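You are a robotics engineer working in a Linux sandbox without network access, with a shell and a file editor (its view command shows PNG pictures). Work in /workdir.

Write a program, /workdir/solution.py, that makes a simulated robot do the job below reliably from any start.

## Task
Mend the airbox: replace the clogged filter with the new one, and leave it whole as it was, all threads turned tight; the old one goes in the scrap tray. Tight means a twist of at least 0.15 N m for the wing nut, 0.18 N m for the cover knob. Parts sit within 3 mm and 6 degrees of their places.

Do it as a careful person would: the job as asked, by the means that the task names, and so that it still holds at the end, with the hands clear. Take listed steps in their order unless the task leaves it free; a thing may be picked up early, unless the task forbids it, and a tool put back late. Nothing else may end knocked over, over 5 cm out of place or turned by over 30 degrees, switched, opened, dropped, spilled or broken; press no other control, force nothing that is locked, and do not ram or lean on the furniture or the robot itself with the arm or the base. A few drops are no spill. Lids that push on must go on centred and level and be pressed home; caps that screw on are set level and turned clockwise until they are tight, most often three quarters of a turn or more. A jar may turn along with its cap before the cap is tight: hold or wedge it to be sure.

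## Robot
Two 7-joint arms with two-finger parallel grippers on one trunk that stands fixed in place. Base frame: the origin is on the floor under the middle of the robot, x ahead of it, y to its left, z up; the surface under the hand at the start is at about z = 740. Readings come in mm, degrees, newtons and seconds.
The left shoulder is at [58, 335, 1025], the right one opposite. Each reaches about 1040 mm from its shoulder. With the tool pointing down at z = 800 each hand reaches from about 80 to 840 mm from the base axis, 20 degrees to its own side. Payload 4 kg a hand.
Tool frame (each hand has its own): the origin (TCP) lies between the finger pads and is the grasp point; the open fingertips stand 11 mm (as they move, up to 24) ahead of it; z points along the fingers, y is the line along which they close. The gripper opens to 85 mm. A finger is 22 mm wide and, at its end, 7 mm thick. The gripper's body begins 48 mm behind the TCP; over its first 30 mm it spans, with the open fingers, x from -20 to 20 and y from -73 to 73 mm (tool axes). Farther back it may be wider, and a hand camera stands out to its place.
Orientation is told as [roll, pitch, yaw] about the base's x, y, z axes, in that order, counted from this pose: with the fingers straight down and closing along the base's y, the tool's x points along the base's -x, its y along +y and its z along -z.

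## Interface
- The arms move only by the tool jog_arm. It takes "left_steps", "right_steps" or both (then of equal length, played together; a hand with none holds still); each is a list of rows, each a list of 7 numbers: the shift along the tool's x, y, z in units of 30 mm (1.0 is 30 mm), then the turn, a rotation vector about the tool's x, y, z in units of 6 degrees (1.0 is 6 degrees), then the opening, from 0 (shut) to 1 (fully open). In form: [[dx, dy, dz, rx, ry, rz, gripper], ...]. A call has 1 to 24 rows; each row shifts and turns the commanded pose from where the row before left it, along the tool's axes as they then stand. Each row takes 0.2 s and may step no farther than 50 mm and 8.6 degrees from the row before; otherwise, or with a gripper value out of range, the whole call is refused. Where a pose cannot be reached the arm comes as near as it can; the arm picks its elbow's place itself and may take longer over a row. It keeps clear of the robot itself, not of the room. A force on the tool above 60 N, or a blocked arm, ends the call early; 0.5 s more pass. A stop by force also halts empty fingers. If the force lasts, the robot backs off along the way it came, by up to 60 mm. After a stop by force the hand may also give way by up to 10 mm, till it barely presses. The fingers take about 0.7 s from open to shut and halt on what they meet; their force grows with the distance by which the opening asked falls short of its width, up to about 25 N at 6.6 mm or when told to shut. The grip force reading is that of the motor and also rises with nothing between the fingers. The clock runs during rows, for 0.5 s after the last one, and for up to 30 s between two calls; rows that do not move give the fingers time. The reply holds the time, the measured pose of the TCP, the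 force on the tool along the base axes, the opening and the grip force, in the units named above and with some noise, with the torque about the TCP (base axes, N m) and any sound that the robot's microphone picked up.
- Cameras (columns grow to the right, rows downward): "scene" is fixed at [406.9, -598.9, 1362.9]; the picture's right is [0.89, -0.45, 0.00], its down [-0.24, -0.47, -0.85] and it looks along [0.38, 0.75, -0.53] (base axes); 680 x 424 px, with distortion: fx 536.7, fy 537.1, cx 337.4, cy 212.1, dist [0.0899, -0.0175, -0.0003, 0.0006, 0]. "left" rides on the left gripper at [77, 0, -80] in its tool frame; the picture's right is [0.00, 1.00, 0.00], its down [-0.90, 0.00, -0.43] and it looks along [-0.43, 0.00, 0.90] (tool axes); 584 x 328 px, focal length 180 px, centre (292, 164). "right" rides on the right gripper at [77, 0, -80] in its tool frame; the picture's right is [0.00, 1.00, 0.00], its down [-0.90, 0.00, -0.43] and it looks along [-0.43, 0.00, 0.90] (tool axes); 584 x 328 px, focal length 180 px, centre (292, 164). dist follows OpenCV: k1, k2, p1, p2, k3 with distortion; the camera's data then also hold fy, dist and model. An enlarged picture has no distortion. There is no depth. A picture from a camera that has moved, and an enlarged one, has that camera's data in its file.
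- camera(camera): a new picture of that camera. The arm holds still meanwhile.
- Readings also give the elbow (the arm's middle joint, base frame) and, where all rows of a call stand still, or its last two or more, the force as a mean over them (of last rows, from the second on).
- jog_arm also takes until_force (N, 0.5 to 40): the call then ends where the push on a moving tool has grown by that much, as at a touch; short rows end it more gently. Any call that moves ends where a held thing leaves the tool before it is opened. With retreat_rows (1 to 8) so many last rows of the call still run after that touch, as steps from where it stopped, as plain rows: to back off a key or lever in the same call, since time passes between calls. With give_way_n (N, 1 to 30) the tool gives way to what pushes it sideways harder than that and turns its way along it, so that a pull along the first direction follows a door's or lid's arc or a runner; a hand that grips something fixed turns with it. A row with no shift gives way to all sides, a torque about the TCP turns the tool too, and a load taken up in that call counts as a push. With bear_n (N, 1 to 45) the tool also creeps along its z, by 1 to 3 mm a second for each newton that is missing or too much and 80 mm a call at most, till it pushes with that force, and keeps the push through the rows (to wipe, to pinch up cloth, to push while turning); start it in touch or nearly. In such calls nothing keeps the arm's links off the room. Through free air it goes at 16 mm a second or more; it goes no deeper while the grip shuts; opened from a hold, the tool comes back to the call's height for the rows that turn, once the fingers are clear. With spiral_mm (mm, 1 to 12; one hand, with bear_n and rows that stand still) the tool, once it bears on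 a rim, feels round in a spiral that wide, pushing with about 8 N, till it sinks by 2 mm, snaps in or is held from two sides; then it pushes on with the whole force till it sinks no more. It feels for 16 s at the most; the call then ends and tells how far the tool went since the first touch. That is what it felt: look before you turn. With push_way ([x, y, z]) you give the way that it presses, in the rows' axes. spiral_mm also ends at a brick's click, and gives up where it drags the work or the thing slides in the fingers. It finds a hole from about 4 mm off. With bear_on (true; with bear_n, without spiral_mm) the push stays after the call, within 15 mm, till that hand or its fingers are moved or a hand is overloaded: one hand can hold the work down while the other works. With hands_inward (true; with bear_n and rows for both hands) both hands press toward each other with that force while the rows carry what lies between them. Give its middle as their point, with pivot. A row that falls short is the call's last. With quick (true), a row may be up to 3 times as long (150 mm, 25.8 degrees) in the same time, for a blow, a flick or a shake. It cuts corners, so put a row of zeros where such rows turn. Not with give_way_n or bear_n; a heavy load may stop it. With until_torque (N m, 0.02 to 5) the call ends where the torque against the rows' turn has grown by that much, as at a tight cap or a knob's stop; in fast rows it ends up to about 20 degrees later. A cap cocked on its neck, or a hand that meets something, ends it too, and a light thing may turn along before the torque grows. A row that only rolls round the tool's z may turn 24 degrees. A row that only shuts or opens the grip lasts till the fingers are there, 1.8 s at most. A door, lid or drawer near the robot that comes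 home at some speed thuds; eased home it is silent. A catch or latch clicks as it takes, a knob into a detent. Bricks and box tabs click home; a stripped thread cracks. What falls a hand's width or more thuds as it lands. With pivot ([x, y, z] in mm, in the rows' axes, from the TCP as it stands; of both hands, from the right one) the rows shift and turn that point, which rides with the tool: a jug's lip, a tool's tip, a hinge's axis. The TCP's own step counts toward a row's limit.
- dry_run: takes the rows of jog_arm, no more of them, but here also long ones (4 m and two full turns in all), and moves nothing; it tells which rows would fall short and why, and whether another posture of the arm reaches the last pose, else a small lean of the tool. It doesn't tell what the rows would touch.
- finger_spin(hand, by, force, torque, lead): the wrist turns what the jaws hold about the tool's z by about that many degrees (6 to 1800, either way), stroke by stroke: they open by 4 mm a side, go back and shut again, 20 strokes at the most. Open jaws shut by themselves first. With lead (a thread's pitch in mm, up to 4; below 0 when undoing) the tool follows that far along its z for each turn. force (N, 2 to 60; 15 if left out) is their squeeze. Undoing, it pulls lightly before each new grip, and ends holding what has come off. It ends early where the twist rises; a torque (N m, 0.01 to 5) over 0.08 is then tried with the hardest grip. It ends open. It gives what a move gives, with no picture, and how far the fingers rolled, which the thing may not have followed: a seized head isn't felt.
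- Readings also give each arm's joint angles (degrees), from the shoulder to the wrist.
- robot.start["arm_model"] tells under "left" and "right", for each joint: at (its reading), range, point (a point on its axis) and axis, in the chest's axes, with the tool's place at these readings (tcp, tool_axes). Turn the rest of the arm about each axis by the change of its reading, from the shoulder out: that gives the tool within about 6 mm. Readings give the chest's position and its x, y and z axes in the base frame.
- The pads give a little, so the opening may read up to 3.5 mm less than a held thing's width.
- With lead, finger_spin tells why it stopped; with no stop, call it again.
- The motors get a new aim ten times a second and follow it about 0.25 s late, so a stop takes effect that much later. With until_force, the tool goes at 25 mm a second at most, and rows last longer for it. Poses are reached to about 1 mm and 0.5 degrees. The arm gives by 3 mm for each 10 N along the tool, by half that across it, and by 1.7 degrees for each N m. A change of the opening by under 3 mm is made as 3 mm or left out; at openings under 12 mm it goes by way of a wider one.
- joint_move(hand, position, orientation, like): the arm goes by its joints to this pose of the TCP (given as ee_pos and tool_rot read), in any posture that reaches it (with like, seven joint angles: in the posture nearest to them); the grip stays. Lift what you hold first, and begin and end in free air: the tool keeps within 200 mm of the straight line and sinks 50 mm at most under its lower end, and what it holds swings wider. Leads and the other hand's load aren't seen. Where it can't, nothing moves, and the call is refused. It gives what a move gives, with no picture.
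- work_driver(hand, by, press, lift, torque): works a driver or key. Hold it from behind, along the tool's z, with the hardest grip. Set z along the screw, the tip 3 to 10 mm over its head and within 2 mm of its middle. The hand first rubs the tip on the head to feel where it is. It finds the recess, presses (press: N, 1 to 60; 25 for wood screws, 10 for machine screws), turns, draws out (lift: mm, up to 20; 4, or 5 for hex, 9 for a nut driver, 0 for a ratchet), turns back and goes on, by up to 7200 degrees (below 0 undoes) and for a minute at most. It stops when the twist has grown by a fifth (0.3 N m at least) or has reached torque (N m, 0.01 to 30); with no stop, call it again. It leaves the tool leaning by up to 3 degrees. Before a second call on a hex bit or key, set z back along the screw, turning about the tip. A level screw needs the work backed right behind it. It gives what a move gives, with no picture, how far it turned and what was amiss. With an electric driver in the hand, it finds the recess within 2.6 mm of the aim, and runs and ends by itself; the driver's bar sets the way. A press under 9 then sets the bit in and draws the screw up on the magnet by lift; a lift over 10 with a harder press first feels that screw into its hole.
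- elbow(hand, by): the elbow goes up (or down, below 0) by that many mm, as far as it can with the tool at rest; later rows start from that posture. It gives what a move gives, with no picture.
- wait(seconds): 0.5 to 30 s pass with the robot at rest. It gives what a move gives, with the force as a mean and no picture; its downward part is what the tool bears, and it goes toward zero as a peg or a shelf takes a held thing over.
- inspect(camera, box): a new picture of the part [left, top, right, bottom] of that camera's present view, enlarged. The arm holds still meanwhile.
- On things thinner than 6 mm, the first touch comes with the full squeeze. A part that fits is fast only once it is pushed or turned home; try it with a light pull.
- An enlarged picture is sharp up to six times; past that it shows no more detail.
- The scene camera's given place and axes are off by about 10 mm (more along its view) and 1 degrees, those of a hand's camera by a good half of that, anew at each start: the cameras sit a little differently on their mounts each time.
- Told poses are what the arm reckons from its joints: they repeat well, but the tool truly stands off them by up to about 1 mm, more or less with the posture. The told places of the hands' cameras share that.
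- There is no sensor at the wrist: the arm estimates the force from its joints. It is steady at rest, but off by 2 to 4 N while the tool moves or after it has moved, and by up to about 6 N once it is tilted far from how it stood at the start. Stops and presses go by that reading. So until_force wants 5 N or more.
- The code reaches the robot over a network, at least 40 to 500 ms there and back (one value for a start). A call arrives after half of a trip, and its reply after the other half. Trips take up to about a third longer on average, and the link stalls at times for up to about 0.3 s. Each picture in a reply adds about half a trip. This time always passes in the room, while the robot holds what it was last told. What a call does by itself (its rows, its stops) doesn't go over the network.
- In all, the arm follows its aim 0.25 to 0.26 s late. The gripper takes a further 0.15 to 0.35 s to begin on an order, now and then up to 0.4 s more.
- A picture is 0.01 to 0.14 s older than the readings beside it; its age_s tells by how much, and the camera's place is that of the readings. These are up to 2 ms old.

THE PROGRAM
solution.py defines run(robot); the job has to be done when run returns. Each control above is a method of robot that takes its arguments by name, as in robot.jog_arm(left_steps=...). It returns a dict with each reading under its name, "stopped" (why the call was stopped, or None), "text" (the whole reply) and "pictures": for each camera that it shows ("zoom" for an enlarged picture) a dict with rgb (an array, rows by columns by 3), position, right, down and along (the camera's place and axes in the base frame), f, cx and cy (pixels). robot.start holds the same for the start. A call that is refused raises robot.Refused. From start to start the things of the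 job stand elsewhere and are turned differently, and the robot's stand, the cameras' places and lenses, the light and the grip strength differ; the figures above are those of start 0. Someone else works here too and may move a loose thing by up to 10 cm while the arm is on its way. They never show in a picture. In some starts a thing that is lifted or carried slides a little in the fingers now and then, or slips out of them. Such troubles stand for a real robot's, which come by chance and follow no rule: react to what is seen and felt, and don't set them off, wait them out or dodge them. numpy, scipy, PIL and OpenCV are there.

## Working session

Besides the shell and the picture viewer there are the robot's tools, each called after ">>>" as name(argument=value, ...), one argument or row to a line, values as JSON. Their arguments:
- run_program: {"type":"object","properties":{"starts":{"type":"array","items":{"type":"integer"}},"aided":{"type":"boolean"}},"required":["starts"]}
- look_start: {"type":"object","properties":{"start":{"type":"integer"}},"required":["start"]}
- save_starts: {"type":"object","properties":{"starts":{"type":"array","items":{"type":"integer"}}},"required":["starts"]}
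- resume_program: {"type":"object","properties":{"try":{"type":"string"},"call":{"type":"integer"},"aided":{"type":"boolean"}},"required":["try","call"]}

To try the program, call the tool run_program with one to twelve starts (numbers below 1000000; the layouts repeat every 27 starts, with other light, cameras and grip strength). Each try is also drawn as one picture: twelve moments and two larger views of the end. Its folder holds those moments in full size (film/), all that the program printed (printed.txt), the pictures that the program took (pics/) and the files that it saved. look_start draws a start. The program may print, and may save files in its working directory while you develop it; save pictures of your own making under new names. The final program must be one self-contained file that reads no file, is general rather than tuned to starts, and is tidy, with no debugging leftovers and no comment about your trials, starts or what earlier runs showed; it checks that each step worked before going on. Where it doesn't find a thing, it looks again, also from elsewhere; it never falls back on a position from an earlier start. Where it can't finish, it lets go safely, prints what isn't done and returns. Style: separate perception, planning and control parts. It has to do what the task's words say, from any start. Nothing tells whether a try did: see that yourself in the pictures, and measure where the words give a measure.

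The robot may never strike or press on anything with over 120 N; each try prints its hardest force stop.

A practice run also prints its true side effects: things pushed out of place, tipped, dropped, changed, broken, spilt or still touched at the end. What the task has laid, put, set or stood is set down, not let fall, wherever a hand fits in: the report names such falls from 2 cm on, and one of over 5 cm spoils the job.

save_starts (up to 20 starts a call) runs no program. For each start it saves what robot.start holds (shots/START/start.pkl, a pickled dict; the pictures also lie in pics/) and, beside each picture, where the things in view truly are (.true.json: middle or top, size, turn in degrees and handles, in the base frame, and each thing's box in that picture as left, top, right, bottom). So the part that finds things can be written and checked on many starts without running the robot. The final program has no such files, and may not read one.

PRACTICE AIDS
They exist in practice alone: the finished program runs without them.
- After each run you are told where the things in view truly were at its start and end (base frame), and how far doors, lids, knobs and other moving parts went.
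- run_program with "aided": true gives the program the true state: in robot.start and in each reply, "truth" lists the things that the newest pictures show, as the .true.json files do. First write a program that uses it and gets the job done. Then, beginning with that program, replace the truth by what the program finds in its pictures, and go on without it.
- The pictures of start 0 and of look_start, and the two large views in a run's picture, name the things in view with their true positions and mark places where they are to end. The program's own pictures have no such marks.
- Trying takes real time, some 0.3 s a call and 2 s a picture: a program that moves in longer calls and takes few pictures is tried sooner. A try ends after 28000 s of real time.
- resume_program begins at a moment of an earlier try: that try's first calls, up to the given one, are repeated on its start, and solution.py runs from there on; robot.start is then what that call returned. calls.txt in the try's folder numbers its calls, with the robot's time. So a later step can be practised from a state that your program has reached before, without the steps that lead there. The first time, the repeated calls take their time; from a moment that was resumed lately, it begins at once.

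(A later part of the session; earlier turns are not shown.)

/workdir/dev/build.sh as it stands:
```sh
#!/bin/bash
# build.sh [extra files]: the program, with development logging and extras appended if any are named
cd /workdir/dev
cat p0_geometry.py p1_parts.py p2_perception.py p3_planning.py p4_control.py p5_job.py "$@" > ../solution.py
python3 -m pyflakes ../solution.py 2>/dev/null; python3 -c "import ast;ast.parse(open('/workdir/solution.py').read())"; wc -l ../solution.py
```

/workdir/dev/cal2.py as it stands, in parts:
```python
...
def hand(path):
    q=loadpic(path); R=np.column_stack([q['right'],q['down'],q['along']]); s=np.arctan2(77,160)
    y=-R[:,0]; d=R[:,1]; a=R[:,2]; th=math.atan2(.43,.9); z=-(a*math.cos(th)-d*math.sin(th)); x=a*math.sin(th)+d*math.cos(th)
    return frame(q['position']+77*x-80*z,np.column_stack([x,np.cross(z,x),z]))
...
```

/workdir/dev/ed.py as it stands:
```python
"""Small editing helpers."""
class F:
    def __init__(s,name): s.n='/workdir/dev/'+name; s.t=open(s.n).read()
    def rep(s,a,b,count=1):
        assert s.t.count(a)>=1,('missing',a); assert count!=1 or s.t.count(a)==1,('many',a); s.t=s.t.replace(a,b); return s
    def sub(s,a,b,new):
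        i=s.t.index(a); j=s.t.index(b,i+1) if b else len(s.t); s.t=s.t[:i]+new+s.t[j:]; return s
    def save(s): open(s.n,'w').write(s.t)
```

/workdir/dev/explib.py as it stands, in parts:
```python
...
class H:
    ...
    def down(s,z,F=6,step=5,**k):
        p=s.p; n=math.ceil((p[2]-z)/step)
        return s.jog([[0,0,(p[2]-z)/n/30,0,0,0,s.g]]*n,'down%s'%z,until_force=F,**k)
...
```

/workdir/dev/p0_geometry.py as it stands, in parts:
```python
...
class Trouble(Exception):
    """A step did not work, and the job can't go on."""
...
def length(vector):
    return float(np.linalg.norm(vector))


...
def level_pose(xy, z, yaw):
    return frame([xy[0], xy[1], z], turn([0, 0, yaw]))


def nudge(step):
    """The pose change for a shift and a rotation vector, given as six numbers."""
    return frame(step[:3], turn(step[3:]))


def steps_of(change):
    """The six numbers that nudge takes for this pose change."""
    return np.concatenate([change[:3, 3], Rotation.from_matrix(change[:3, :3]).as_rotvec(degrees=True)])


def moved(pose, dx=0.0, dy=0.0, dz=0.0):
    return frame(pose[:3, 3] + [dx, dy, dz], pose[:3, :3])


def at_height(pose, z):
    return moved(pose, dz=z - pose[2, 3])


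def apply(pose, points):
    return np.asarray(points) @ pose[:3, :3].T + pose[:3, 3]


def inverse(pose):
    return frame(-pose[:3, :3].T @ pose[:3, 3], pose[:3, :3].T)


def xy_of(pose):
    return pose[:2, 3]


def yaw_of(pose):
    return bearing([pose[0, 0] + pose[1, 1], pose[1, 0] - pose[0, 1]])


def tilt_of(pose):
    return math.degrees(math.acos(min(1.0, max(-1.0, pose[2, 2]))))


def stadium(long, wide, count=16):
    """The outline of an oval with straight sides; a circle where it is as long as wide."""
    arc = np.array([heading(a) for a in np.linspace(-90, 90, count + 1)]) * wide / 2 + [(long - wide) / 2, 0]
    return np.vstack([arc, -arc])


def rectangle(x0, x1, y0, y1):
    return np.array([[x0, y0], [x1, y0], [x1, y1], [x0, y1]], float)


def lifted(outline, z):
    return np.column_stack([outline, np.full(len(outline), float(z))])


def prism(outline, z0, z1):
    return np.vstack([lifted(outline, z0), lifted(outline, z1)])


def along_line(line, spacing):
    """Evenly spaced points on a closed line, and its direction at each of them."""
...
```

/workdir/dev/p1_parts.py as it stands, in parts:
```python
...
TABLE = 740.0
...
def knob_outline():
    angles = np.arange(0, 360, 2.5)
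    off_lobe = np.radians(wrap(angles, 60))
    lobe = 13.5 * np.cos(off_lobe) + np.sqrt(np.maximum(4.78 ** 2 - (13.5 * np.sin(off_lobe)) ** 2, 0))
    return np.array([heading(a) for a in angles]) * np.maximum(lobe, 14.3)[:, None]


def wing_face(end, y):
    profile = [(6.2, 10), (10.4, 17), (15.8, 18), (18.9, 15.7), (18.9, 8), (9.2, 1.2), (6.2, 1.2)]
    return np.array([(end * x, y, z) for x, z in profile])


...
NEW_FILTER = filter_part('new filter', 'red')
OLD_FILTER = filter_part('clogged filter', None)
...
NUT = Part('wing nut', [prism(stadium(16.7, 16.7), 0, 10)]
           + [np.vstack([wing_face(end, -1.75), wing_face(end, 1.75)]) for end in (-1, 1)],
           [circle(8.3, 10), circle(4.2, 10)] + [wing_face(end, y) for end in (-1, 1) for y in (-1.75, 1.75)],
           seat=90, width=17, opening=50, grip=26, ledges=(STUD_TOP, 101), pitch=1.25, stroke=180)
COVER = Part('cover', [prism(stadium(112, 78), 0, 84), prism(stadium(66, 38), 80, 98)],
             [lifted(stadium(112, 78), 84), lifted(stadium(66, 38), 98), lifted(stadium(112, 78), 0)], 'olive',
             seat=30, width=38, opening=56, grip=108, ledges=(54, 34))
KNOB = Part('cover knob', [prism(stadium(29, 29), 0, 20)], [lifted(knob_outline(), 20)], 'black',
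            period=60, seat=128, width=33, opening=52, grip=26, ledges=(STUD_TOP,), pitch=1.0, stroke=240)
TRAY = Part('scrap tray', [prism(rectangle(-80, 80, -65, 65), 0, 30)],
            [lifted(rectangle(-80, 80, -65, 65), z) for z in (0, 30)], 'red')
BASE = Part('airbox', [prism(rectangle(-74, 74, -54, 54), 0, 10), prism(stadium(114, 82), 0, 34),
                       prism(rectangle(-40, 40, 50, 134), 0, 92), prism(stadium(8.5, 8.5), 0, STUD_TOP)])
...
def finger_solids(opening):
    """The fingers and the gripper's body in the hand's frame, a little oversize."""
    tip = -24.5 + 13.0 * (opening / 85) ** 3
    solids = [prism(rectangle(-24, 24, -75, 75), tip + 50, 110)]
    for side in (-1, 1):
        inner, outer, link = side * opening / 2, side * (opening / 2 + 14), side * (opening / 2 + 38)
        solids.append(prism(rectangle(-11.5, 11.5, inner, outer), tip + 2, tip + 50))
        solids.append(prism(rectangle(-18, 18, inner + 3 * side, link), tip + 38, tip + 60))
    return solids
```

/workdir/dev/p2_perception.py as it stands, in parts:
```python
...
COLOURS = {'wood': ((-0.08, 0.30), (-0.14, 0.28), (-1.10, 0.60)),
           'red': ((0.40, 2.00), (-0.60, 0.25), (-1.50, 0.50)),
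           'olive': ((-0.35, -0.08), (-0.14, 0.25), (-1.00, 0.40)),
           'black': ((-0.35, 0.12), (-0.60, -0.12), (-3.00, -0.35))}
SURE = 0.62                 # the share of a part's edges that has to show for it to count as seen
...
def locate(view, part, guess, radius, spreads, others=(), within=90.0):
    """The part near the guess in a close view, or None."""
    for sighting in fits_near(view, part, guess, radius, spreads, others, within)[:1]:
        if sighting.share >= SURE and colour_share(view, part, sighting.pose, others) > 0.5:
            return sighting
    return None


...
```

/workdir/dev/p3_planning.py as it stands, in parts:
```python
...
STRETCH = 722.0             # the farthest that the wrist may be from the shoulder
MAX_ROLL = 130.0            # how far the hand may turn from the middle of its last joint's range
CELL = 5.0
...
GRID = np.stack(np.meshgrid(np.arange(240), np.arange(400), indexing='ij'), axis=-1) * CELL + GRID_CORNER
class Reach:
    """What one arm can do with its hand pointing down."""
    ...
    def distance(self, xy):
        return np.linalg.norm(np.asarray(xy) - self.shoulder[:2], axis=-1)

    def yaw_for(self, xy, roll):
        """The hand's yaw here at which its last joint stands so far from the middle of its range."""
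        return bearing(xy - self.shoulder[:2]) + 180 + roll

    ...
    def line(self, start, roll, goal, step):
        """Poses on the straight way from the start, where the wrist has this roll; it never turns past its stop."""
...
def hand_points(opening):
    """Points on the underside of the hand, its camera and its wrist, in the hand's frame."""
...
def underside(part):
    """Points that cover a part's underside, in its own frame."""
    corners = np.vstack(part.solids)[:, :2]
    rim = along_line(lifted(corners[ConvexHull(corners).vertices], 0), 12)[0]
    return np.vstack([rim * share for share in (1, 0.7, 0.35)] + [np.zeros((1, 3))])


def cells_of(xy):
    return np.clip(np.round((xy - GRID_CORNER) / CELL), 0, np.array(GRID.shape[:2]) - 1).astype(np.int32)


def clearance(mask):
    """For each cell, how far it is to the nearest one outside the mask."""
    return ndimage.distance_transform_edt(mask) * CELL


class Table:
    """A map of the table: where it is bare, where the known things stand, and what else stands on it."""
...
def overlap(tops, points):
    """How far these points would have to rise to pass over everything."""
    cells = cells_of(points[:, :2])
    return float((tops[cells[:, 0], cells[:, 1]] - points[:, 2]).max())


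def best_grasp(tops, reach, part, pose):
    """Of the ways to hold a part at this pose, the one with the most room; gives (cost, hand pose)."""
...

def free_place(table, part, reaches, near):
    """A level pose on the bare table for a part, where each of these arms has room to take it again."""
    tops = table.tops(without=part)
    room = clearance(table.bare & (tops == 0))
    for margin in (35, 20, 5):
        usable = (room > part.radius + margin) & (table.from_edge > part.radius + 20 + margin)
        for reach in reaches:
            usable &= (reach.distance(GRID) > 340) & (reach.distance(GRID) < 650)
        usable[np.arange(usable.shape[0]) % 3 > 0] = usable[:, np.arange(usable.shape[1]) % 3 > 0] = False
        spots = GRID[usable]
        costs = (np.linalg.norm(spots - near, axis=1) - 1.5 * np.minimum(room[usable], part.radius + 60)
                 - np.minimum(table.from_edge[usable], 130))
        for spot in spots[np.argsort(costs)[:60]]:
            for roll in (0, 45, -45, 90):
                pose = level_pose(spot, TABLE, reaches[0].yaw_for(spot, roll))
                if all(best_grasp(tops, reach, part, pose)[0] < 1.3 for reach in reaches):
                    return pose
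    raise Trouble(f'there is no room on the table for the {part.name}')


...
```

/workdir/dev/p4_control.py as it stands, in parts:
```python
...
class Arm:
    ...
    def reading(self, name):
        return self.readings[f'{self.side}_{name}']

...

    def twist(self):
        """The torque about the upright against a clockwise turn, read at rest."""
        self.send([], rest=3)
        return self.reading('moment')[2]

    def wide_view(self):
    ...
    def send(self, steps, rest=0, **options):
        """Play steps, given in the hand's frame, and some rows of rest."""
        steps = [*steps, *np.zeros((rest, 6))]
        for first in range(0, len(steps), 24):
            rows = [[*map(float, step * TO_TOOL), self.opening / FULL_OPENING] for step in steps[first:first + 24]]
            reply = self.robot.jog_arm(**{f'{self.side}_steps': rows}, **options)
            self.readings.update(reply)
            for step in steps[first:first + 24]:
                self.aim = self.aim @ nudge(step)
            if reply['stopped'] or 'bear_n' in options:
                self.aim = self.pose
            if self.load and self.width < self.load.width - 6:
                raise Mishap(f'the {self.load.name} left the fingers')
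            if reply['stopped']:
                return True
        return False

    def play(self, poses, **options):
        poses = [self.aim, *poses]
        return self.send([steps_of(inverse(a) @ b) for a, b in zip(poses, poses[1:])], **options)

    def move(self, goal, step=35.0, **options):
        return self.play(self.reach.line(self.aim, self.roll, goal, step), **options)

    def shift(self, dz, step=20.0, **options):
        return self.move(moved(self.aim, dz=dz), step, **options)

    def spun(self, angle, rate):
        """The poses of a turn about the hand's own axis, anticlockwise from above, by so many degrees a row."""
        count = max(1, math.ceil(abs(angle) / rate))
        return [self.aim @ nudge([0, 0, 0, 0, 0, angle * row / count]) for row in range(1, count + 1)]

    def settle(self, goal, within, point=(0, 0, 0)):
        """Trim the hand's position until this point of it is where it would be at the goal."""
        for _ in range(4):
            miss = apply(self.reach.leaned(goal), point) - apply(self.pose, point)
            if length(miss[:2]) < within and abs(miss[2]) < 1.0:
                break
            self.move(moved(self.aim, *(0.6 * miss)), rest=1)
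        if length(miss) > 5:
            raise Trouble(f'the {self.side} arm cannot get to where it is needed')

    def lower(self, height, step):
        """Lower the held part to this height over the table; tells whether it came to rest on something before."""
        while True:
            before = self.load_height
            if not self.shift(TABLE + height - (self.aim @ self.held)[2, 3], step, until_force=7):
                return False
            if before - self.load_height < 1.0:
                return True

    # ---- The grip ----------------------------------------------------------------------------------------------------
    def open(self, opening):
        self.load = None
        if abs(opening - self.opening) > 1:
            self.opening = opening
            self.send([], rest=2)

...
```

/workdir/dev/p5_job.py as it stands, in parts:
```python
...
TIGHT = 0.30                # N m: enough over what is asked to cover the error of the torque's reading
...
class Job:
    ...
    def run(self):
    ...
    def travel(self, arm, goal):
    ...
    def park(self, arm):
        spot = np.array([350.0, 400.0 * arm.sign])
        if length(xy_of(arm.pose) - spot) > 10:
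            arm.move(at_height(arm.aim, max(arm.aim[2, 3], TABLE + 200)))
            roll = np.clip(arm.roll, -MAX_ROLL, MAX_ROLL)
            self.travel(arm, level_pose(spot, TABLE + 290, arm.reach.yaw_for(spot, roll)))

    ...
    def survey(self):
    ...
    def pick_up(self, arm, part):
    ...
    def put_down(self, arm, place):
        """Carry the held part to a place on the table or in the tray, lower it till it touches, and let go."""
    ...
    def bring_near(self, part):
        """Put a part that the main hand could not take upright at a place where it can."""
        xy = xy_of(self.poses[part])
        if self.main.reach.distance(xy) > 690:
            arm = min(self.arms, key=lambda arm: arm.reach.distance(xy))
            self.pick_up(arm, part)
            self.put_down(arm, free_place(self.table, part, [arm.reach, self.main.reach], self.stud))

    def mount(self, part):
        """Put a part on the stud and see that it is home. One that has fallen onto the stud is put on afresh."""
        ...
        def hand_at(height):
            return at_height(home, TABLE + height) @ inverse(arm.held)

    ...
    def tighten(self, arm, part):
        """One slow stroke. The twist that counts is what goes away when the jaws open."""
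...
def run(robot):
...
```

```bash
cd /workdir/dev && cat p5_job.py
```

```text
# ======================================================================================================================
# The job
# ======================================================================================================================

TIGHT = 0.30                # N m: enough over what is asked to cover the error of the torque's reading
TRIES = 5


class Job:
    def __init__(self, robot):
        readings = dict(robot.start)
        self.arms = [Arm(robot, side, readings) for side in ('left', 'right')]
        self.main = self.helper = None
        self.table = Table()
        self.poses = self.table.poses
        self.homes = {}                 # each part's pose on the stud
        self.threads = {}               # for each thread, the degrees through which it held when it was undone
        self.slack = 0.0                # the degrees through which the thread in hand is sure to run free
        self.to_do = ['find the airbox, the new filter and the tray',
                      *(f'take off the {part.name}' for part in STACK),
                      'put the clogged filter in the tray',
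                      *(f'fit the {part.name}' for part in (NEW_FILTER, *reversed(STACK)))]

    def run(self):
        self.survey()
        self.done()
        for part in STACK:
            self.retry(self.set_aside, part)
            self.done()
        self.retry(self.scrap, OLD_FILTER)
        self.done()
        for part in (NEW_FILTER, *reversed(STACK)):
            self.retry(self.mount, part)
            self.done()
        self.park(self.main)

    def done(self):
        print('done:', self.to_do.pop(0))

    def retry(self, step, part):
        for tries_left in reversed(range(TRIES)):
            try:
                return step(part)
            except Mishap as mishap:
                if not tries_left:
                    raise
                print(f'{mishap}; looking for it again')
                self.back_off(part)

    def back_off(self, part):
        """Open the hand that lost or missed a part, and note where that happened."""
        for arm in self.arms:
            if arm.opening == 0:
                if arm.load:
                    self.poses[part] = level_pose(xy_of(arm.pose), TABLE, yaw_of(arm.load_pose))
                arm.open(part.opening)
                arm.shift(20)

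    def give_up(self):
        """Put down what is held, and take the hands away."""
        for arm in self.arms:
            if arm.load and length(xy_of(arm.load_pose) - self.stud) > 12:
                self.put_down(arm, free_place(self.table, arm.load, [arm.reach], xy_of(arm.pose)))
            elif arm.load:
                arm.lower(arm.load.seat - 5, 2)
                arm.open(arm.load.opening)
            elif arm.opening == 0:
                arm.open(FULL_OPENING)
            arm.move(at_height(arm.aim, max(arm.aim[2, 3], TABLE + 200)))

    # ---- Getting about -----------------------------------------------------------------------------------------------

    @property
    def stud(self):
        return xy_of(self.poses[BASE])

    def travel(self, arm, goal):
        points = hand_points(arm.width)
        if arm.load:
            points = np.vstack([points, apply(arm.held, underside(arm.load))])
        tops = self.table.tops()
        if arm.load or length(xy_of(goal) - xy_of(arm.pose)) > 30:
            tops = np.maximum(tops, TABLE + 50)
        for corner in route(tops, arm.reach, arm.aim, arm.roll, goal, points):
            if arm.move(corner, 30.0 if arm.load else 40.0):
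                raise Trouble(f'the {arm.side} hand ran into something')

    def park(self, arm):
        spot = np.array([350.0, 400.0 * arm.sign])
        if length(xy_of(arm.pose) - spot) > 10:
            arm.move(at_height(arm.aim, max(arm.aim[2, 3], TABLE + 200)))
            roll = np.clip(arm.roll, -MAX_ROLL, MAX_ROLL)
            self.travel(arm, level_pose(spot, TABLE + 290, arm.reach.yaw_for(spot, roll)))

    def make_room_for(self, arm):
        for other in self.arms:
            if other is not arm:
                self.park(other)

    def hand_over(self, arm, xy, z, roll):
        self.travel(arm, level_pose(xy, z, arm.reach.yaw_for(xy, roll)))

    # ---- Looking -----------------------------------------------------------------------------------------------------

    def look(self, arm, part, guess, radius):
        """The part near the guess, as the hand sees it from where it is; or None."""
        view = arm.close_view(apply(guess, [0, 0, 0.8 * part.height]), 1.1 * part.radius + radius)
        sighting = locate(view, part, guess, radius, ANY_HEIGHT, self.table.solids(without=part))
        return sighting if sighting and abs(sighting.pose[2, 3] - guess[2, 3]) < 20 else None

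    def scan(self, arm, view, part, centre, radius, z=TABLE):
        """Take a close look at the likeliest places in a wide view."""
        found = candidates(view, part, centre, radius, z, self.table.solids(without=part))
        for merit, guess in best_apart(found, 4, 25.0):
            sighting = merit > 0.15 and self.look(arm, part, guess, 10)
            if sighting:
                return sighting
        return None

    def lookouts(self):
        """Takes the hands, one after the other, to places high over the table."""
        yield from self.arms
        for arm in self.arms:
            xy = 550 * heading(bearing(xy_of(arm.pose)))
            self.hand_over(arm, xy, TABLE + 310, -20 * arm.sign)
            yield arm
        for arm in self.arms:
            self.make_room_for(arm)
            for angle, roll in ((5, 60), (25, -60), (45, 0)):
                self.hand_over(arm, 530 * heading(angle * arm.sign), TABLE + 310, roll * arm.sign)
                yield arm

    def survey(self):
        wanted = {COVER: TABLE + COVER.seat, NEW_FILTER: TABLE, TRAY: TABLE}
        views = []
        for arm in self.lookouts():
            views.append(arm.wide_view())
            for part, z in list(wanted.items()):
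                sighting = self.scan(arm, views[-1], part, xy_of(arm.pose), 600, z)
                if sighting:
                    self.poses[part] = level_pose(xy_of(sighting.pose), wanted.pop(part), yaw_of(sighting.pose))
            if not wanted and len(views) > 1:
                break
        if wanted:
            raise Trouble('not found: ' + ', '.join(part.name for part in wanted))
        self.note_airbox(xy_of(self.poses[COVER]), yaw_of(self.poses[COVER]))
        self.main, self.helper = sorted(self.arms, key=lambda arm: arm.reach.distance(self.stud) - 5 * arm.sign)
        self.park(self.helper)
        views += self.measure_airbox()
        self.table.survey(views)

    def note_airbox(self, stud, yaw):
        """The carburettor, along the base's y, lies on the side away from the robot."""
        yaw = bearing(stud) - 90 + wrap(yaw - bearing(stud) + 90, 180)
        self.poses[BASE] = level_pose(stud, TABLE, yaw)
        for part in (NEW_FILTER, OLD_FILTER, *STACK):
            self.homes[part] = level_pose(stud, TABLE + part.seat, yaw)
        self.poses.update({part: self.homes[part] for part in (COVER, KNOB)})

    def measure_airbox(self):
        """Look at the airbox from all round: that gives the stud's place and the error of the hand's camera."""
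        arm, views, sightings = self.main, [], []
        for roll, z in ((-110, 205), (-40, 190), (35, 205), (110, 185), (0, 215), (-75, 200)):
            self.hand_over(arm, self.stud, TABLE + z, roll * arm.sign)
            arm.send([], rest=1)
            views.append(arm.wide_view())
            view = arm.close_view(apply(self.poses[COVER], [0, 0, 90]), 66)
            cover = locate(view, COVER, self.poses[COVER], 25, ANY_HEIGHT, KNOB.planes_at(self.poses[KNOB]), 12)
            knob = cover and locate(view, KNOB, moved(cover.pose, dz=COVER.height), 4, ANY_HEIGHT)
            if knob:
                sightings += [cover, knob]
                self.note_airbox(xy_of(knob.pose), yaw_of(cover.pose))
            if len(sightings) >= 8:
                arm.camera_error, poses, miss = calibrate(sightings)
                if miss < 1.0:
                    self.note_airbox(xy_of(poses[KNOB]), yaw_of(poses[COVER]))
                    self.poses.update(poses)
                    for view in views:
                        view.camera = view.told @ arm.camera_error
                    return views
        raise Trouble('the airbox could not be measured')

    def find_on_stud(self, arm, part):
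        """The part's pose on the stud, seen from above it."""
        guess = self.poses.setdefault(part, self.homes[part])
        aslant = wrap(yaw_of(guess) + 60 - arm.reach.yaw_for(self.stud, 0), 180)
        as_it_is = np.clip(arm.roll, -MAX_ROLL, MAX_ROLL) if length(xy_of(arm.pose) - self.stud) < 5 else 0
        for roll in (aslant if part is NUT else as_it_is, 50, -50, 110):
            self.hand_over(arm, self.stud, TABLE + max(part.seat + part.grip, STUD_TOP) + 35, roll)
            for height in (part.seat, *(ledge for ledge in part.ledges if ledge > part.seat + 12)):
                sighting = self.look(arm, part, at_height(guess, TABLE + height), 6)
                if sighting:
                    self.poses[part] = sighting.pose
                    return sighting.pose
        raise Trouble(f'the {part.name} is not to be seen on the stud')

    def find_on_table(self, arm, part):
        """Hover over the part and find its pose; it may have been moved since it was last seen."""
        for _ in range(3):
            guess = self.poses[part]
            self.travel(arm, self.hover_over(arm, part, guess))
            sighting = self.look(arm, part, guess, 14) or self.search(arm, part, xy_of(guess))
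            if arm is self.main and abs(sighting.pose[2, 3] - guess[2, 3]) < 3:
                sighting = fit(sighting.view, part, at_height(sighting.pose, guess[2, 3]), sighting.pose, STANDING,
                               self.table.solids(without=part))
            self.poses[part] = level_pose(xy_of(sighting.pose), guess[2, 3], yaw_of(sighting.pose))
            if length(xy_of(sighting.pose) - xy_of(sighting.view.hand)) < 20:
                break
        return self.poses[part]

    def hover_over(self, arm, part, pose):
        if part is TRAY:
            return moved(self.hover_over(arm, OLD_FILTER, pose), dz=60)
        hand = best_grasp(self.table.tops(without=part), arm.reach, part, pose)[1]
        return at_height(hand, max(hand[2, 3] + 45, TABLE + 90))

    def search(self, arm, part, centre):
        """Look for a part all round the place where it was, from several sides."""
        print(f'the {part.name} is not where it was; looking around')
        for roll, z, radius in ((None, 0, 130), (0, 170, 130), (100, 170, 150), (-100, 170, 150), (40, 250, 300)):
            if roll is not None:
                self.hand_over(arm, centre, TABLE + z + part.height / 2, roll)
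            sighting = self.scan(arm, arm.wide_view(), part, centre, radius)
            if sighting:
                return sighting
        raise Trouble(f'the {part.name} is lost')

    def check_hold(self, arm):
        """See how the part lies in the fingers; only the main hand's camera is known well enough for that."""
        part = arm.load
        if arm is self.main:
            view = arm.close_view(apply(arm.load_pose, [0, 0, 0.8 * part.height]), 1.1 * part.radius + 8)
            swing = 36 if part is NUT else 0            # the pads hold it by its round hub
            sighting = locate(view, part, view.hand @ arm.held, 8, HELD + [0, 0, 0, 0, 0, swing], within=swing)
            if sighting:
                arm.held = inverse(view.hand) @ sighting.pose

    # ---- Taking and putting ------------------------------------------------------------------------------------------

    def grasp(self, arm, part, hand):
        """Come down on a part from above with the jaws open, and shut them."""
        self.travel(arm, at_height(hand, max(arm.aim[2, 3], hand[2, 3] + 25)))
        arm.move(moved(hand, dz=part.height - part.grip + 28))
        if arm.move(hand, 5, until_force=12):
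            arm.shift(30)
            raise Mishap(f'the fingers came down on the {part.name}')
        arm.settle(hand, 0.6)
        arm.shut_on(part)
        seen = inverse(arm.pose) @ self.poses[part]
        squared = yaw_of(seen) - wrap(yaw_of(seen), part.period or 1)
        arm.held = level_pose([seen[0, 3], 0], seen[2, 3], squared)

    def pick_up(self, arm, part):
        self.make_room_for(arm)
        arm.open(part.opening if arm is self.main else FULL_OPENING)
        pose = self.find_on_table(arm, part)
        self.grasp(arm, part, best_grasp(self.table.tops(without=part), arm.reach, part, pose)[1])
        del self.poses[part]
        arm.shift(25, 8)
        self.check_hold(arm)

    def put_down(self, arm, place):
        """Carry the held part to a place on the table or in the tray, lower it till it touches, and let go."""
        part, height = arm.load, place[2, 3] - TABLE
        hand = best_grasp(self.table.tops(), arm.reach, part, place)[1]
        goal = level_pose(xy_of(place), place[2, 3], yaw_of(hand) + yaw_of(arm.held)) @ inverse(arm.held)
        self.travel(arm, moved(goal, dz=60))
        if not arm.lower(height + 12, 5):
            arm.lower(height - 12, 1.2)
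        if arm.load_height > height + 12:
            raise Trouble(f'the {part.name} does not come to rest where it should')
        self.poses[part] = level_pose(xy_of(arm.load_pose), place[2, 3], yaw_of(arm.load_pose))
        arm.open(part.opening)
        arm.move(at_height(arm.aim, max(arm.aim[2, 3] + 45, TABLE + 90)))

    def take_off(self, part):
        """Take a part off the stud, unscrewing it if it is threaded, and hold it over the stud."""
        arm = self.main
        self.make_room_for(arm)
        arm.open(part.opening)
        pose = self.find_on_stud(arm, part)
        if part.pitch:
            self.unscrew(arm, part)
        else:
            self.grasp(arm, part, best_grasp(np.zeros(GRID.shape[:2]), arm.reach, part, pose)[1])
        del self.poses[part]
        if arm.shift(STUD_TOP + 10 - arm.load_height, 5, until_force=15):
            raise Trouble(f'the {part.name} does not come off the stud')
        self.check_hold(arm)

    def set_aside(self, part):
        if part in self.poses and not self.table.on_stud(part):
            self.find_on_table(self.main, part)
            return
        self.take_off(part)
        near = self.stud + [0, 60 * self.main.sign]
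        self.put_down(self.main, free_place(self.table, part, [self.main.reach], near))

    def scrap(self, part):
        carrier = min(self.arms, key=lambda arm: max(arm.reach.distance(xy_of(self.poses[TRAY])), 690)
                      + (arm is self.helper))
        if carrier is self.main:
            self.find_on_table(carrier, TRAY)
        if part not in self.poses or self.table.on_stud(part):
            self.take_off(part)
            if carrier is self.helper:
                self.put_down(self.main, free_place(self.table, part, [self.main.reach, carrier.reach], self.stud))
                self.make_room_for(carrier)
                self.find_on_table(carrier, TRAY)
        if not carrier.load:
            self.pick_up(carrier, part)
        self.put_down(carrier, moved(self.poses[TRAY], dz=TRAY_FLOOR))

    def bring_near(self, part):
        """Put a part that the main hand could not take upright at a place where it can."""
        xy = xy_of(self.poses[part])
        if self.main.reach.distance(xy) > 690:
            arm = min(self.arms, key=lambda arm: arm.reach.distance(xy))
            self.pick_up(arm, part)
            self.put_down(arm, free_place(self.table, part, [arm.reach, self.main.reach], self.stud))

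    def mount(self, part):
        """Put a part on the stud and see that it is home. One that has fallen onto the stud is put on afresh."""
        arm = self.main
        if self.table.on_stud(part):
            self.take_off(part)
        else:
            self.bring_near(part)
            self.pick_up(arm, part)
        self.lower_onto_stud(arm, part)
        if part.pitch:
            self.start_thread(arm, part)
            self.screw_down(arm, part)
        else:
            self.let_go_on_stud(arm, part)
        arm.shift(30)
        off = inverse(self.homes[part]) @ self.find_on_stud(arm, part)
        if length(off[:2, 3]) > 3 or abs(off[2, 3]) > 3:
            raise Mishap(f'the {part.name} is not home')

    def let_go_on_stud(self, arm, part):
        self.poses[part] = level_pose(self.stud, arm.load_pose[2, 3], yaw_of(arm.load_pose))
        arm.open(part.opening)

    def lower_onto_stud(self, arm, part):
        """Lower the held part down the stud; where it catches on a ledge, feel round for the way."""
        turns = np.arange(0, 360, 360 if part is COVER else 15 if part.pitch or not part.period else part.period)
        home = min((self.homes[part] @ nudge([0, 0, 0, 0, 0, angle]) for angle in turns),
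                   key=lambda pose: abs(arm.reach.roll(pose @ inverse(arm.held)) - part.stroke / 2))

        def hand_at(height):
            return at_height(home, TABLE + height) @ inverse(arm.held)

        self.travel(arm, hand_at(STUD_TOP + 10))
        self.check_hold(arm)
        arm.move(hand_at(STUD_TOP + 10))
        rest = part.seat + part.pitch * (self.threads.get(part, 0) + part.stroke / 2) / 360
        for ledge in part.ledges:
            if not arm.lower(ledge + 4, 4):
                arm.settle(hand_at(ledge + 4), 0.3, arm.held[:3, 3])
            if arm.lower(ledge - 9, 1) and arm.load_height > rest + 1.5:
                arm.send([], rest=2, bear_n=8, spiral_mm=3)
        if arm.load_height > rest + 6:
            arm.lower(rest + 4, 4)
        if arm.load_height > rest + 1:
            arm.lower(rest - 8, 1)
        if arm.load_height > rest + 3:
            raise Trouble(f'the {part.name} does not go down the stud')

    # ---- Threads -----------------------------------------------------------------------------------------------------

    def hand_on_stud(self, arm, part, roll):
        """The hold on a threaded part at which the wrist's roll is nearest to this."""
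        pose = self.poses[part]
        off = wrap(arm.reach.yaw_for(self.stud, roll) - yaw_of(pose), part.period)
        options = [roll - off + step for step in (0, part.period, -part.period)]
        roll = next(option for option in options if abs(option) <= MAX_ROLL)
        return level_pose(self.stud, pose[2, 3] + part.grip, arm.reach.yaw_for(self.stud, roll))

    def regrip(self, arm, part, roll, turned):
        """Let go of a part that has been turned so far on its thread, turn the wrist back and take it again."""
        self.poses[part] = level_pose(self.stud, self.poses[part][2, 3] + part.pitch * turned / 360,
                                      yaw_of(arm.load_pose))
        hand = self.hand_on_stud(arm, part, roll)
        arm.open(part.opening)
        arm.play(arm.spun(arm.reach.roll(hand) - arm.roll, 20) + [hand], rest=1)
        arm.settle(hand, 0.8)
        arm.shut_on(part)
        arm.held = inverse(hand) @ self.poses[part]

    @staticmethod
    def lifts_off(arm):
        """Try the held part with a light pull."""
        z = arm.pose[2, 3]
        arm.move(at_height(arm.aim, z + 4), rest=2)
        return arm.pose[2, 3] - z > 2.7

    def unscrew(self, arm, part):
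        self.grasp(arm, part, self.hand_on_stud(arm, part, -part.stroke / 2))
        total = 0
        while total < 15 * 360:
            angle = part.stroke / 2 - arm.roll
            arm.play(arm.spun(angle, 20 if total else 6))
            if self.lifts_off(arm):
                self.threads.setdefault(part, total)
                return
            total += angle
            self.regrip(arm, part, -part.stroke / 2, angle)
        raise Trouble(f'the {part.name} does not come off its thread')

    def start_thread(self, arm, part):
        """Turn the part about the stud under a light push until it no longer lifts off."""
        for _ in range(6):
            start, axis = arm.pose, level_pose(self.stud, 0, 0)
            arm.play([moved(axis @ nudge([0, 0, 0, 0, 0, -a]) @ inverse(axis) @ start, dz=-1.5 - part.pitch * a / 360)
                      for a in np.arange(8, arm.roll + part.stroke / 2, 8)])
            if not self.lifts_off(arm):
                self.slack = self.threads[part] - 1.5 * part.stroke
                self.poses[part] = level_pose(self.stud, TABLE + part.seat + part.pitch * self.threads[part] / 360, 0)
                return
            arm.play(arm.spun(part.stroke / 2 - arm.roll, 20))
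            arm.lower(arm.load_height - 12, 1)
        raise Trouble(f'the {part.name} does not take its thread')

    def screw_down(self, arm, part):
        """Run the part down its thread, fast as far as that is sure to be free, then slowly till it is tight."""
        turned = 0
        for _ in range(round(15 * 360 / part.stroke)):
            self.regrip(arm, part, part.stroke / 2, turned)
            start = arm.roll
            if self.slack < part.stroke:
                if self.tighten(arm, part):
                    return
            elif arm.play(arm.spun(-part.stroke / 2 - start, 20), until_torque=0.5):
                self.slack = 0
            turned = arm.roll - start
            self.slack += turned
        raise Trouble(f'the {part.name} does not come tight')

    def tighten(self, arm, part):
        """One slow stroke. The twist that counts is what goes away when the jaws open."""
        while arm.roll > 5 - part.stroke / 2:
            arm.play(arm.spun(max(-part.stroke / 2 - arm.roll, -40), 2), until_torque=0.35)
            twist = arm.twist()
            if twist > TIGHT:
                self.poses[part] = level_pose(self.stud, self.poses[part][2, 3], yaw_of(arm.load_pose))
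                arm.open(part.opening)
                return twist - arm.twist() > TIGHT
        return False


def run(robot):
    job = Job(robot)
    try:
        job.run()
    except (Trouble, robot.Refused) as trouble:
        print(f'stopping: {trouble}')
        try:
            job.give_up()
        except (Trouble, robot.Refused) as further:
            print(f'while letting go: {further}')
        print('not done: ' + '; '.join(job.to_do))
```

```bash
cd /workdir/dev && cp -r . ../dev_016 2>/dev/null; cat > /tmp/e1.py <<'EOF'
import sys; sys.path.insert(0,'/workdir/dev')
from ed import F
f=F('p1_parts.py')
f.rep('''    solids = [prism(rectangle(-24, 24, -75, 75), tip + 50, 110)]''','''    solids = [prism(rectangle(-22, 22, -75, 75), 42, 110)]''')
f.rep('''def wing_face(end, y):''','''def knob_solids():
    lobes = [apply(level_pose([0, 0], 0, angle), prism(stadium(36.4, 9.4), 0, 20)) for angle in (0, 60, 120)]
    return [prism(stadium(28.4, 28.4), 0, 20), *lobes]


def wing_face(end, y):''')
f.rep('''[prism(stadium(29, 29), 0, 20)], [lifted(knob_outline(), 20)], 'black',''','''knob_solids(), [lifted(knob_outline(), z) for z in (20, 0)], 'black',''')
f.save()

f=F('p2_perception.py')
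f.rep("'red': ((0.40, 2.00)","'red': ((0.34, 2.00)")
f.rep("'black': ((-0.35, 0.12), (-0.60, -0.12), (-3.00, -0.35))","'black': ((-0.35, 0.15), (-0.60, -0.10), (-3.00, -0.25))")
f.rep("sighting.pose, others) > 0.5:","sighting.pose, others) > 0.25:")
f.save()

f=F('p3_planning.py')
f.rep('''MAX_ROLL = 130.0 ''','''UPRIGHT_REACH = 690.0       # how far from the shoulder the hand can work without leaning
MAX_ROLL = 130.0 ''')
f.sub('def free_place(',None,'''def free_place(table, part, reaches, near, keep_free=()):
    """A level pose on the bare table for a part, where each of these arms has room to take it again."""
    tops = table.tops(without=part)
    free = table.bare & (tops == 0)
    for spot in keep_free:
        free &= np.linalg.norm(GRID - spot, axis=2) > 70
    room = clearance(free)
    for margin, farthest in ((35, 650), (20, 650), (10, UPRIGHT_REACH)):
        usable = (room > part.radius + margin) & (table.from_edge > part.radius + 20 + margin)
        for reach in reaches:
            usable &= (reach.distance(GRID) > 340) & (reach.distance(GRID) < farthest)
        usable[np.arange(usable.shape[0]) % 3 > 0] = usable[:, np.arange(usable.shape[1]) % 3 > 0] = False
        spots = GRID[usable]
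        costs = (np.linalg.norm(spots - near, axis=1) - 1.5 * np.minimum(room[usable], part.radius + 60)
                 - np.minimum(table.from_edge[usable], 130))
        for spot in spots[np.argsort(costs)[:60]]:
            for roll in (0, 45, -45, 90):
                pose = level_pose(spot, TABLE, reaches[0].yaw_for(spot, roll))
                if all(best_grasp(tops, reach, part, pose)[0] < 1.3 for reach in reaches):
                    return pose
    raise Trouble(f'there is no room on the table for the {part.name}')


def lowest_z(tops, hand, points):
    """The lowest z at which these points of the hand, or of its load, pass over everything."""
    return hand[2, 3] + overlap(tops, apply(hand, points)) + 8


def route(tops, reach, start, roll, goal, points):
    """The corners of a way for the hand: straight if that is clear, else up, over and down."""
    if all(lowest_z(tops, pose, points) <= pose[2, 3] for pose in reach.line(start, roll, goal, 10)):
        return [goal]
    z = min(start[2, 3], goal[2, 3])
    level = reach.line(at_height(start, z), roll, at_height(goal, z), 10)
    z = min(max(z, *(lowest_z(tops, pose, points) for pose in level)), TABLE + 320)
    corners = [at_height(start, z)] if z > start[2, 3] + 1 else []
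    return corners + ([at_height(goal, z)] if z > goal[2, 3] + 1 else []) + [goal]


def turning_point(table, reach, part, start, goal):
    """The place between two others by way of which a carried part stays longest over the bare table."""
    cramped = clearance(table.bare & (table.tops() == 0)) < part.radius + 10

    def cost(spot):
        cells = cells_of(along_line(np.array([start, spot, goal, spot]) + [[0, 0], [0.1, 0], [0, 0.1], [0.2, 0]], 10)[0])
        return len(cells) + 3 * cramped[cells[:, 0], cells[:, 1]].sum()

    spots = GRID[::6, ::6].reshape(-1, 2)
    spots = spots[(np.linalg.norm(spots - (start + goal) / 2, axis=1) < 200)
                  & (reach.distance(spots) > 320) & (reach.distance(spots) < UPRIGHT_REACH)]
    return min([(start + goal) / 2, *spots], key=cost)


def low_route(table, reach, part, start, goal, points):
    """The corners of a way for a hand with a load, which should never be higher over the table than it has to be."""
    tops = np.maximum(table.tops(), TABLE + 15)
    spot = turning_point(table, reach, part, xy_of(start), xy_of(goal))
    z = min(start[2, 3], goal[2, 3])
    middle = level_pose(spot, z, reach.yaw_for(spot, (reach.roll(start) + reach.roll(goal)) / 2))
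    poses = [start, *reach.line(at_height(start, z), reach.roll(start), middle, 20),
             *reach.line(middle, reach.roll(middle), at_height(goal, z), 20)]
    heights = ndimage.maximum_filter1d([min(lowest_z(tops, pose, points), TABLE + 320) for pose in poses], 3)
    heights[0], heights[-1] = max(heights[0], start[2, 3]), max(heights[-1], goal[2, 3])
    return [at_height(pose, height) for pose, height in zip(poses, heights)] + [goal]


''')
f.save()

f=F('p4_control.py')
f.rep('''    def twist(self):
        """The torque about the upright against a clockwise turn, read at rest."""
        self.send([], rest=3)
        return self.reading('moment')[2]
''','''    @property
    def twist(self):
        """The torque about the upright against a clockwise turn; it has to be read at rest."""
        return self.reading('moment')[2]
''')
f.rep('''            self.readings.update(reply)
            for step in steps[first:first + 24]:
                self.aim = self.aim @ nudge(step)
            if reply['stopped'] or 'bear_n' in options:
                self.aim = self.pose
''','''            self.readings.update(reply)
            before = self.aim
            for step in steps[first:first + 24]:
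                self.aim = self.aim @ nudge(step)
            if reply['stopped'] and 'until_force' in options:
                way = steps_of(inverse(before) @ self.aim)
                gone = steps_of(inverse(before) @ self.pose)
                self.aim = before @ nudge(way * (gone[:3] @ way[:3]) / max(way[:3] @ way[:3], 1e-6))
            elif reply['stopped'] or 'bear_n' in options:
                self.aim = self.pose
''')
f.rep('''    def shift(self, dz,''','''    def follow(self, corners, step):
        poses, roll = [self.aim], self.roll
        for corner in corners:
            if length(steps_of(inverse(poses[-1]) @ corner)) > 0.5:
                poses += self.reach.line(poses[-1], roll, corner, step)
                roll = self.reach.roll(corner)
        return self.play(poses[1:])

    def shift(self, dz,''')
f.rep('''        for _ in range(4):
            miss = apply(self.reach''','''        self.aim = moved(self.aim, *(0.3 * (self.pose - self.aim)[:3, 3]))
        for _ in range(4):
            miss = apply(self.reach''')
f.rep('''        while True:
            before = self.load_height
            if not self.shift(TABLE + height - (self.aim @ self.held)[2, 3], step, until_force=7):
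                return False
            if before - self.load_height < 1.0:
                return True
''','''        while self.load_height > height + 0.5:
            before = self.load_height
            if not self.shift(TABLE + height - (self.aim @ self.held)[2, 3], step, until_force=7):
                return self.load_height > height + 3
            if before - self.load_height < 1.0:
                return True
        return False
''')
f.save()

f=F('p5_job.py')
f.rep('TIGHT = 0.30 ','TIGHT = 0.28 ')
f.rep('''        self.threads = {} ''','''        self.keep_free = []             # the place where one hand leaves a filter for the other
        self.threads = {} ''')
f.sub('    def travel(self, arm, goal):','    def park(self, arm):','''    def travel(self, arm, goal):
        points, far = hand_points(arm.width), length(xy_of(goal) - xy_of(arm.pose)) > 30
        if arm.load:
            points = np.vstack([points, apply(arm.held, underside(arm.load))])
        if arm.load and far:
            stopped = arm.follow(low_route(self.table, arm.reach, arm.load, arm.aim, goal, points), 25)
        else:
            tops = np.maximum(self.table.tops(), TABLE + 50 if far else 0)
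            stopped = any(arm.move(corner, 25 if arm.load else 40)
                          for corner in route(tops, arm.reach, arm.aim, arm.roll, goal, points))
        if stopped:
            raise Trouble(f'the {arm.side} hand ran into something')

    def arm_for(self, part):
        """The main hand if it can get at this part upright, else the nearer one."""
        xy = xy_of(self.poses[part])
        if self.main.reach.distance(xy) <= UPRIGHT_REACH:
            return self.main
        return min(self.arms, key=lambda arm: arm.reach.distance(xy))

    def passing_place(self, part):
        return free_place(self.table, part, [self.main.reach, self.helper.reach], self.stud)

''')
f.rep('''        self.table.survey(views)
''','''        self.table.survey(views)
        if self.helper in (self.arm_for(TRAY), self.arm_for(NEW_FILTER)):
            self.keep_free = [xy_of(self.passing_place(OLD_FILTER))]
''')
f.rep("        arm.shift(25, 8)\n","        arm.shift(30, 8)\n")
f.rep("self.travel(arm, moved(goal, dz=60))","self.travel(arm, moved(goal, dz=38))")
f.rep("free_place(self.table, part, [self.main.reach], near))","free_place(self.table, part, [self.main.reach], near, self.keep_free))")
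f.rep('''        carrier = min(self.arms, key=lambda arm: max(arm.reach.distance(xy_of(self.poses[TRAY])), 690)
                      + (arm is self.helper))
''','''        carrier = self.arm_for(TRAY)
''')
f.rep("self.put_down(self.main, free_place(self.table, part, [self.main.reach, carrier.reach], self.stud))","self.put_down(self.main, self.passing_place(part))")
f.sub('    def bring_near(self, part):','    def mount(self, part):','''    def bring_near(self, part):
        """Put a part that the main hand could not take upright at a place where it can."""
        if self.main.reach.distance(xy_of(self.poses[part])) > UPRIGHT_REACH:
            arm = self.arm_for(part)
            self.pick_up(arm, part)
            self.put_down(arm, free_place(self.table, part, [arm.reach, self.main.reach], self.stud))

''')
f.sub('''        for ledge in part.ledges:
            if not arm.lower(ledge + 4, 4):''','''        if arm.load_height > rest + 3:
            raise Trouble''','''
        def feed(height, step):
            for _ in range(3):
                if not arm.lower(height, step) or arm.load_height < rest + 1.5:
                    break
                arm.send([], rest=2, bear_n=8, spiral_mm=3)

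        for ledge in part.ledges:
            feed(ledge + 4, 4)
            if abs(arm.load_height - ledge - 4) < 2:
                arm.settle(hand_at(ledge + 4), 0.3, arm.held[:3, 3])
            feed(ledge - 9, 1)
        if arm.load_height > rest + 6:
            feed(rest + 4, 4)
        if arm.load_height > rest + 1:
            feed(rest - 8, 1)
''')
f.rep("; where it catches on a ledge, feel round for the way.","; wherever it catches, feel round for the way.")
f.sub('    def tighten(self, arm, part):','def run(robot):','''    def tighten(self, arm, part):
        """One slow stroke, in small steps once a twist sets in. What counts is the twist that goes as the jaws open."""
        width, small_steps = arm.width, 0
        while arm.roll > 5 - part.stroke / 2:
            if small_steps:
                small_steps -= 1
                arm.play(arm.spun(-2.5, 2.5), rest=3)
            elif arm.play(arm.spun(max(-part.stroke / 2 - arm.roll, -40), 2), rest=3, until_torque=0.35):
                small_steps = 10
                continue
            twist = arm.twist
            if twist > TIGHT + 0.12 or arm.width > width + 1.5:
                self.poses[part] = level_pose(self.stud, self.poses[part][2, 3], yaw_of(arm.load_pose))
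                arm.open(part.opening)
                arm.send([], rest=3)
                return twist - arm.twist > TIGHT
        return False


''')
f.save()
EOF
python3 /tmp/e1.py && ./build.sh dbg.py && cat refit.py | head -40
```

```text
1442 ../solution.py
"""refit.py RUN [filter]: fit the saved looks of a run again with the present code."""
from lib import *
import glob
NEWF=True
PARTS={p.name:p for p in (NEW_FILTER,OLD_FILTER,PLATE,NUT,COVER,KNOB,TRAY)}
def load(f):
    d=pickle.load(open(f,'rb'))
    v=View.__new__(View); v.rgb=cv2.imdecode(d['jpg'],1)
    for k in ('focal','centre','told','camera','hand','table','fingers'): setattr(v,k,d[k])
    v.directions={}
    if NEWF: v.fingers=[planes_of(apply(v.hand,s)) for s in finger_solids(PARTS[d['part']].width)] if d['spreads'][0]<10 else v.fingers
    return d,v,PARTS[d['part']]
if __name__=='__main__':
  for f in sorted(glob.glob(f'/workdir/runs/{sys.argv[1]}*/loc*.pkl')):
    d,v,p=load(f)
    if len(sys.argv)>2 and sys.argv[2] not in p.name: continue
    held=d['spreads'][0]<10
    sp=HELD.copy() if held else ANY_HEIGHT
    if held and p is NUT: sp[5]=20
    t=time.time(); F=fits_near(v,p,d['guess'],d['radius'],sp,d['others'],35 if held and p is NUT else d['within']); t=time.time()-t
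    b=F[0]; T=d['truth']
    print(f[-11:-4],p.name[:8],'%.1fs'%t,[round(s.share,2) for s in F[:4]],show(b.pose).tolist(),('H',show(inverse(v.hand)@b.pose).tolist()) if held else '',T and (T['centre'][:2],T['foot_top_z'][0],T['yaw']))
```

```bash
cd /workdir/dev && python3 - <<'EOF'
import sys; sys.path.insert(0,'/workdir/dev')
from ed import F
F('p3_planning.py').rep("along_line(np.array([start, spot, goal, spot]) + [[0, 0], [0.1, 0], [0, 0.1], [0.2, 0]], 10)","along_line(np.array([start, spot, goal, spot]), 10)").save()
EOF
./build.sh dbg.py; nproc; free -g | head -2; cat lib.py; ls /workdir/runs | tail -8
cat > /tmp/t_route.py <<'EOF'
import sys; sys.path.insert(0,'/workdir/dev')
from lib import *
t=Table(); t.poses[BASE]=level_pose([600,0],TABLE,-90); t.bare[80:200,60:340]=True; t.from_edge=clearance(t.bare)
t.poses[KNOB]=level_pose([520,130],TABLE,0)
r=Reach(np.array([58,335,1025.]))
for part in (NUT,COVER,OLD_FILTER):
    held=level_pose([0,0],-part.grip,0)
    pts=np.vstack([hand_points(part.width),apply(held,underside(part))])
    p=free_place(t,part,[r],np.array([600,60.]))
    s=level_pose([600,0],TABLE+148+part.grip,r.yaw_for(np.array([600,0.]),90)); g=best_grasp(t.tops(),r,part,p)[1]; g=moved(g,dz=38)
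    t0=time.time(); c=low_route(t,r,part,s,g,pts); print(part.name,time.time()-t0)
    for q in c: print('  ',q[:3,3].round(0),round(q[2,3]-part.grip-TABLE),round(r.roll(q)),round(tilt_of(q),1))
EOF
python3 /tmp/t_route.py
```

```text
1442 ../solution.py
2
               total        used        free      shared  buff/cache   available
Mem:               3           0           3           0           0           3
import os,sys,time,pickle
D=os.path.dirname(os.path.abspath(__file__))
for f in ('p0_geometry','p1_parts','p2_perception','p3_planning'):
    if os.path.exists(f'{D}/{f}.py'): exec(compile(open(f'{D}/{f}.py').read(),f+'.py','exec'))
from dl import *
def hand_of(d,side): return frame(d[side+'_ee_pos'],Rotation.from_euler('xyz',d[side+'_tool_rot'],degrees=True).as_matrix())
def truth(s):
    T={}
    for c in ('scene','left','right'):
        for t in json.load(open(f'{D}/../shots/{s}/pics/000_{c}.true.json'))['things']:
            if 'centre' in t: T[t['name']]=t
    return T
def draw(view,sights,gain=1):
    im=np.clip(view.rgb*float(gain),0,255).astype(np.uint8)
    for s in sights:
        if s is None: continue
        _,pl,_,_=edges_in_view(view,s.part,s.pose,())
        for a in pl: cv2.circle(im,(int(a[0]*16),int(a[1]*16)),12,(255,0,255),-1,cv2.LINE_AA,4)
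        for a in view.project(apply(s.pose,s.points)): cv2.circle(im,(int(a[0]*16),int(a[1]*16)),14,(0,255,0),-1,cv2.LINE_AA,4)
    return im
def show(p): return np.r_[p[:3,3],Rotation.from_matrix(p[:3,:3]).as_euler('xyz',degrees=True)].round(2)
np.set_printoptions(suppress=True,linewidth=160)
011_start0
012_start0
013_start0
015_start0
016_start0
016_start3
016_start6
016_start9
wing nut 0.011417627334594727
   [600.   0. 914.] 148 90 0.0
   [600.  18. 912.] 146 83 0.0
   [600.  37. 912.] 146 75 0.0
   [600.  55. 910.] 144 68 0.0
   [600.  73. 838.] 72 60 0.0
   [600.  92. 838.] 72 53 0.0
   [600. 110. 838.] 72 45 0.0
   [605. 118. 792.] 26 37 0.0
   [610. 125. 792.] 26 30 0.0
   [615. 132. 789.] 23 22 0.0
   [620. 140. 789.] 23 15 0.0
   [625. 148. 789.] 23 7 0.0
   [630. 155. 804.] 38 0 0.0
   [630. 155. 804.] 38 0 0.0
cover 0.012758255004882812
   [600.   0. 996.] 148 90 0.0
   [603.  19. 994.] 146 85 0.0
   [607.  38. 994.] 146 80 0.0
   [610.  57. 994.] 146 75 0.0
   [613.  76. 994.] 146 70 0.0
   [617.  94. 948.] 100 65 0.0
   [620. 113. 890.] 42 60 0.0
   [623. 132. 890.] 42 55 0.0
   [627. 151. 871.] 23 50 0.0
   [630. 170. 871.] 23 45 0.0
   [632. 175. 871.] 23 37 0.0
   [635. 180. 871.] 23 30 0.0
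   [638. 185. 871.] 23 22 0.0
   [640. 190. 871.] 23 15 0.0
   [642. 195. 871.] 23 7 0.0
   [645. 200. 886.] 38 0 0.0
   [645. 200. 886.] 38 0 0.0
clogged filter 0.01099252700805664
   [600.   0. 953.] 148 90 0.0
   [604.  18. 951.] 146 81 0.0
   [609.  37. 951.] 146 72 0.0
   [614.  56. 951.] 146 63 0.0
   [618.  74. 905.] 100 54 0.0
   [622.  92. 864.] 59 45 0.0
   [627. 111. 847.] 42 36 0.0
   [632. 130. 828.] 23 27 0.0
   [636. 148. 828.] 23 18 0.0
   [640. 166. 828.] 23 9 0.0
   [645. 185. 843.] 38 0 0.0
   [645. 185. 843.] 38 0 0.0
```

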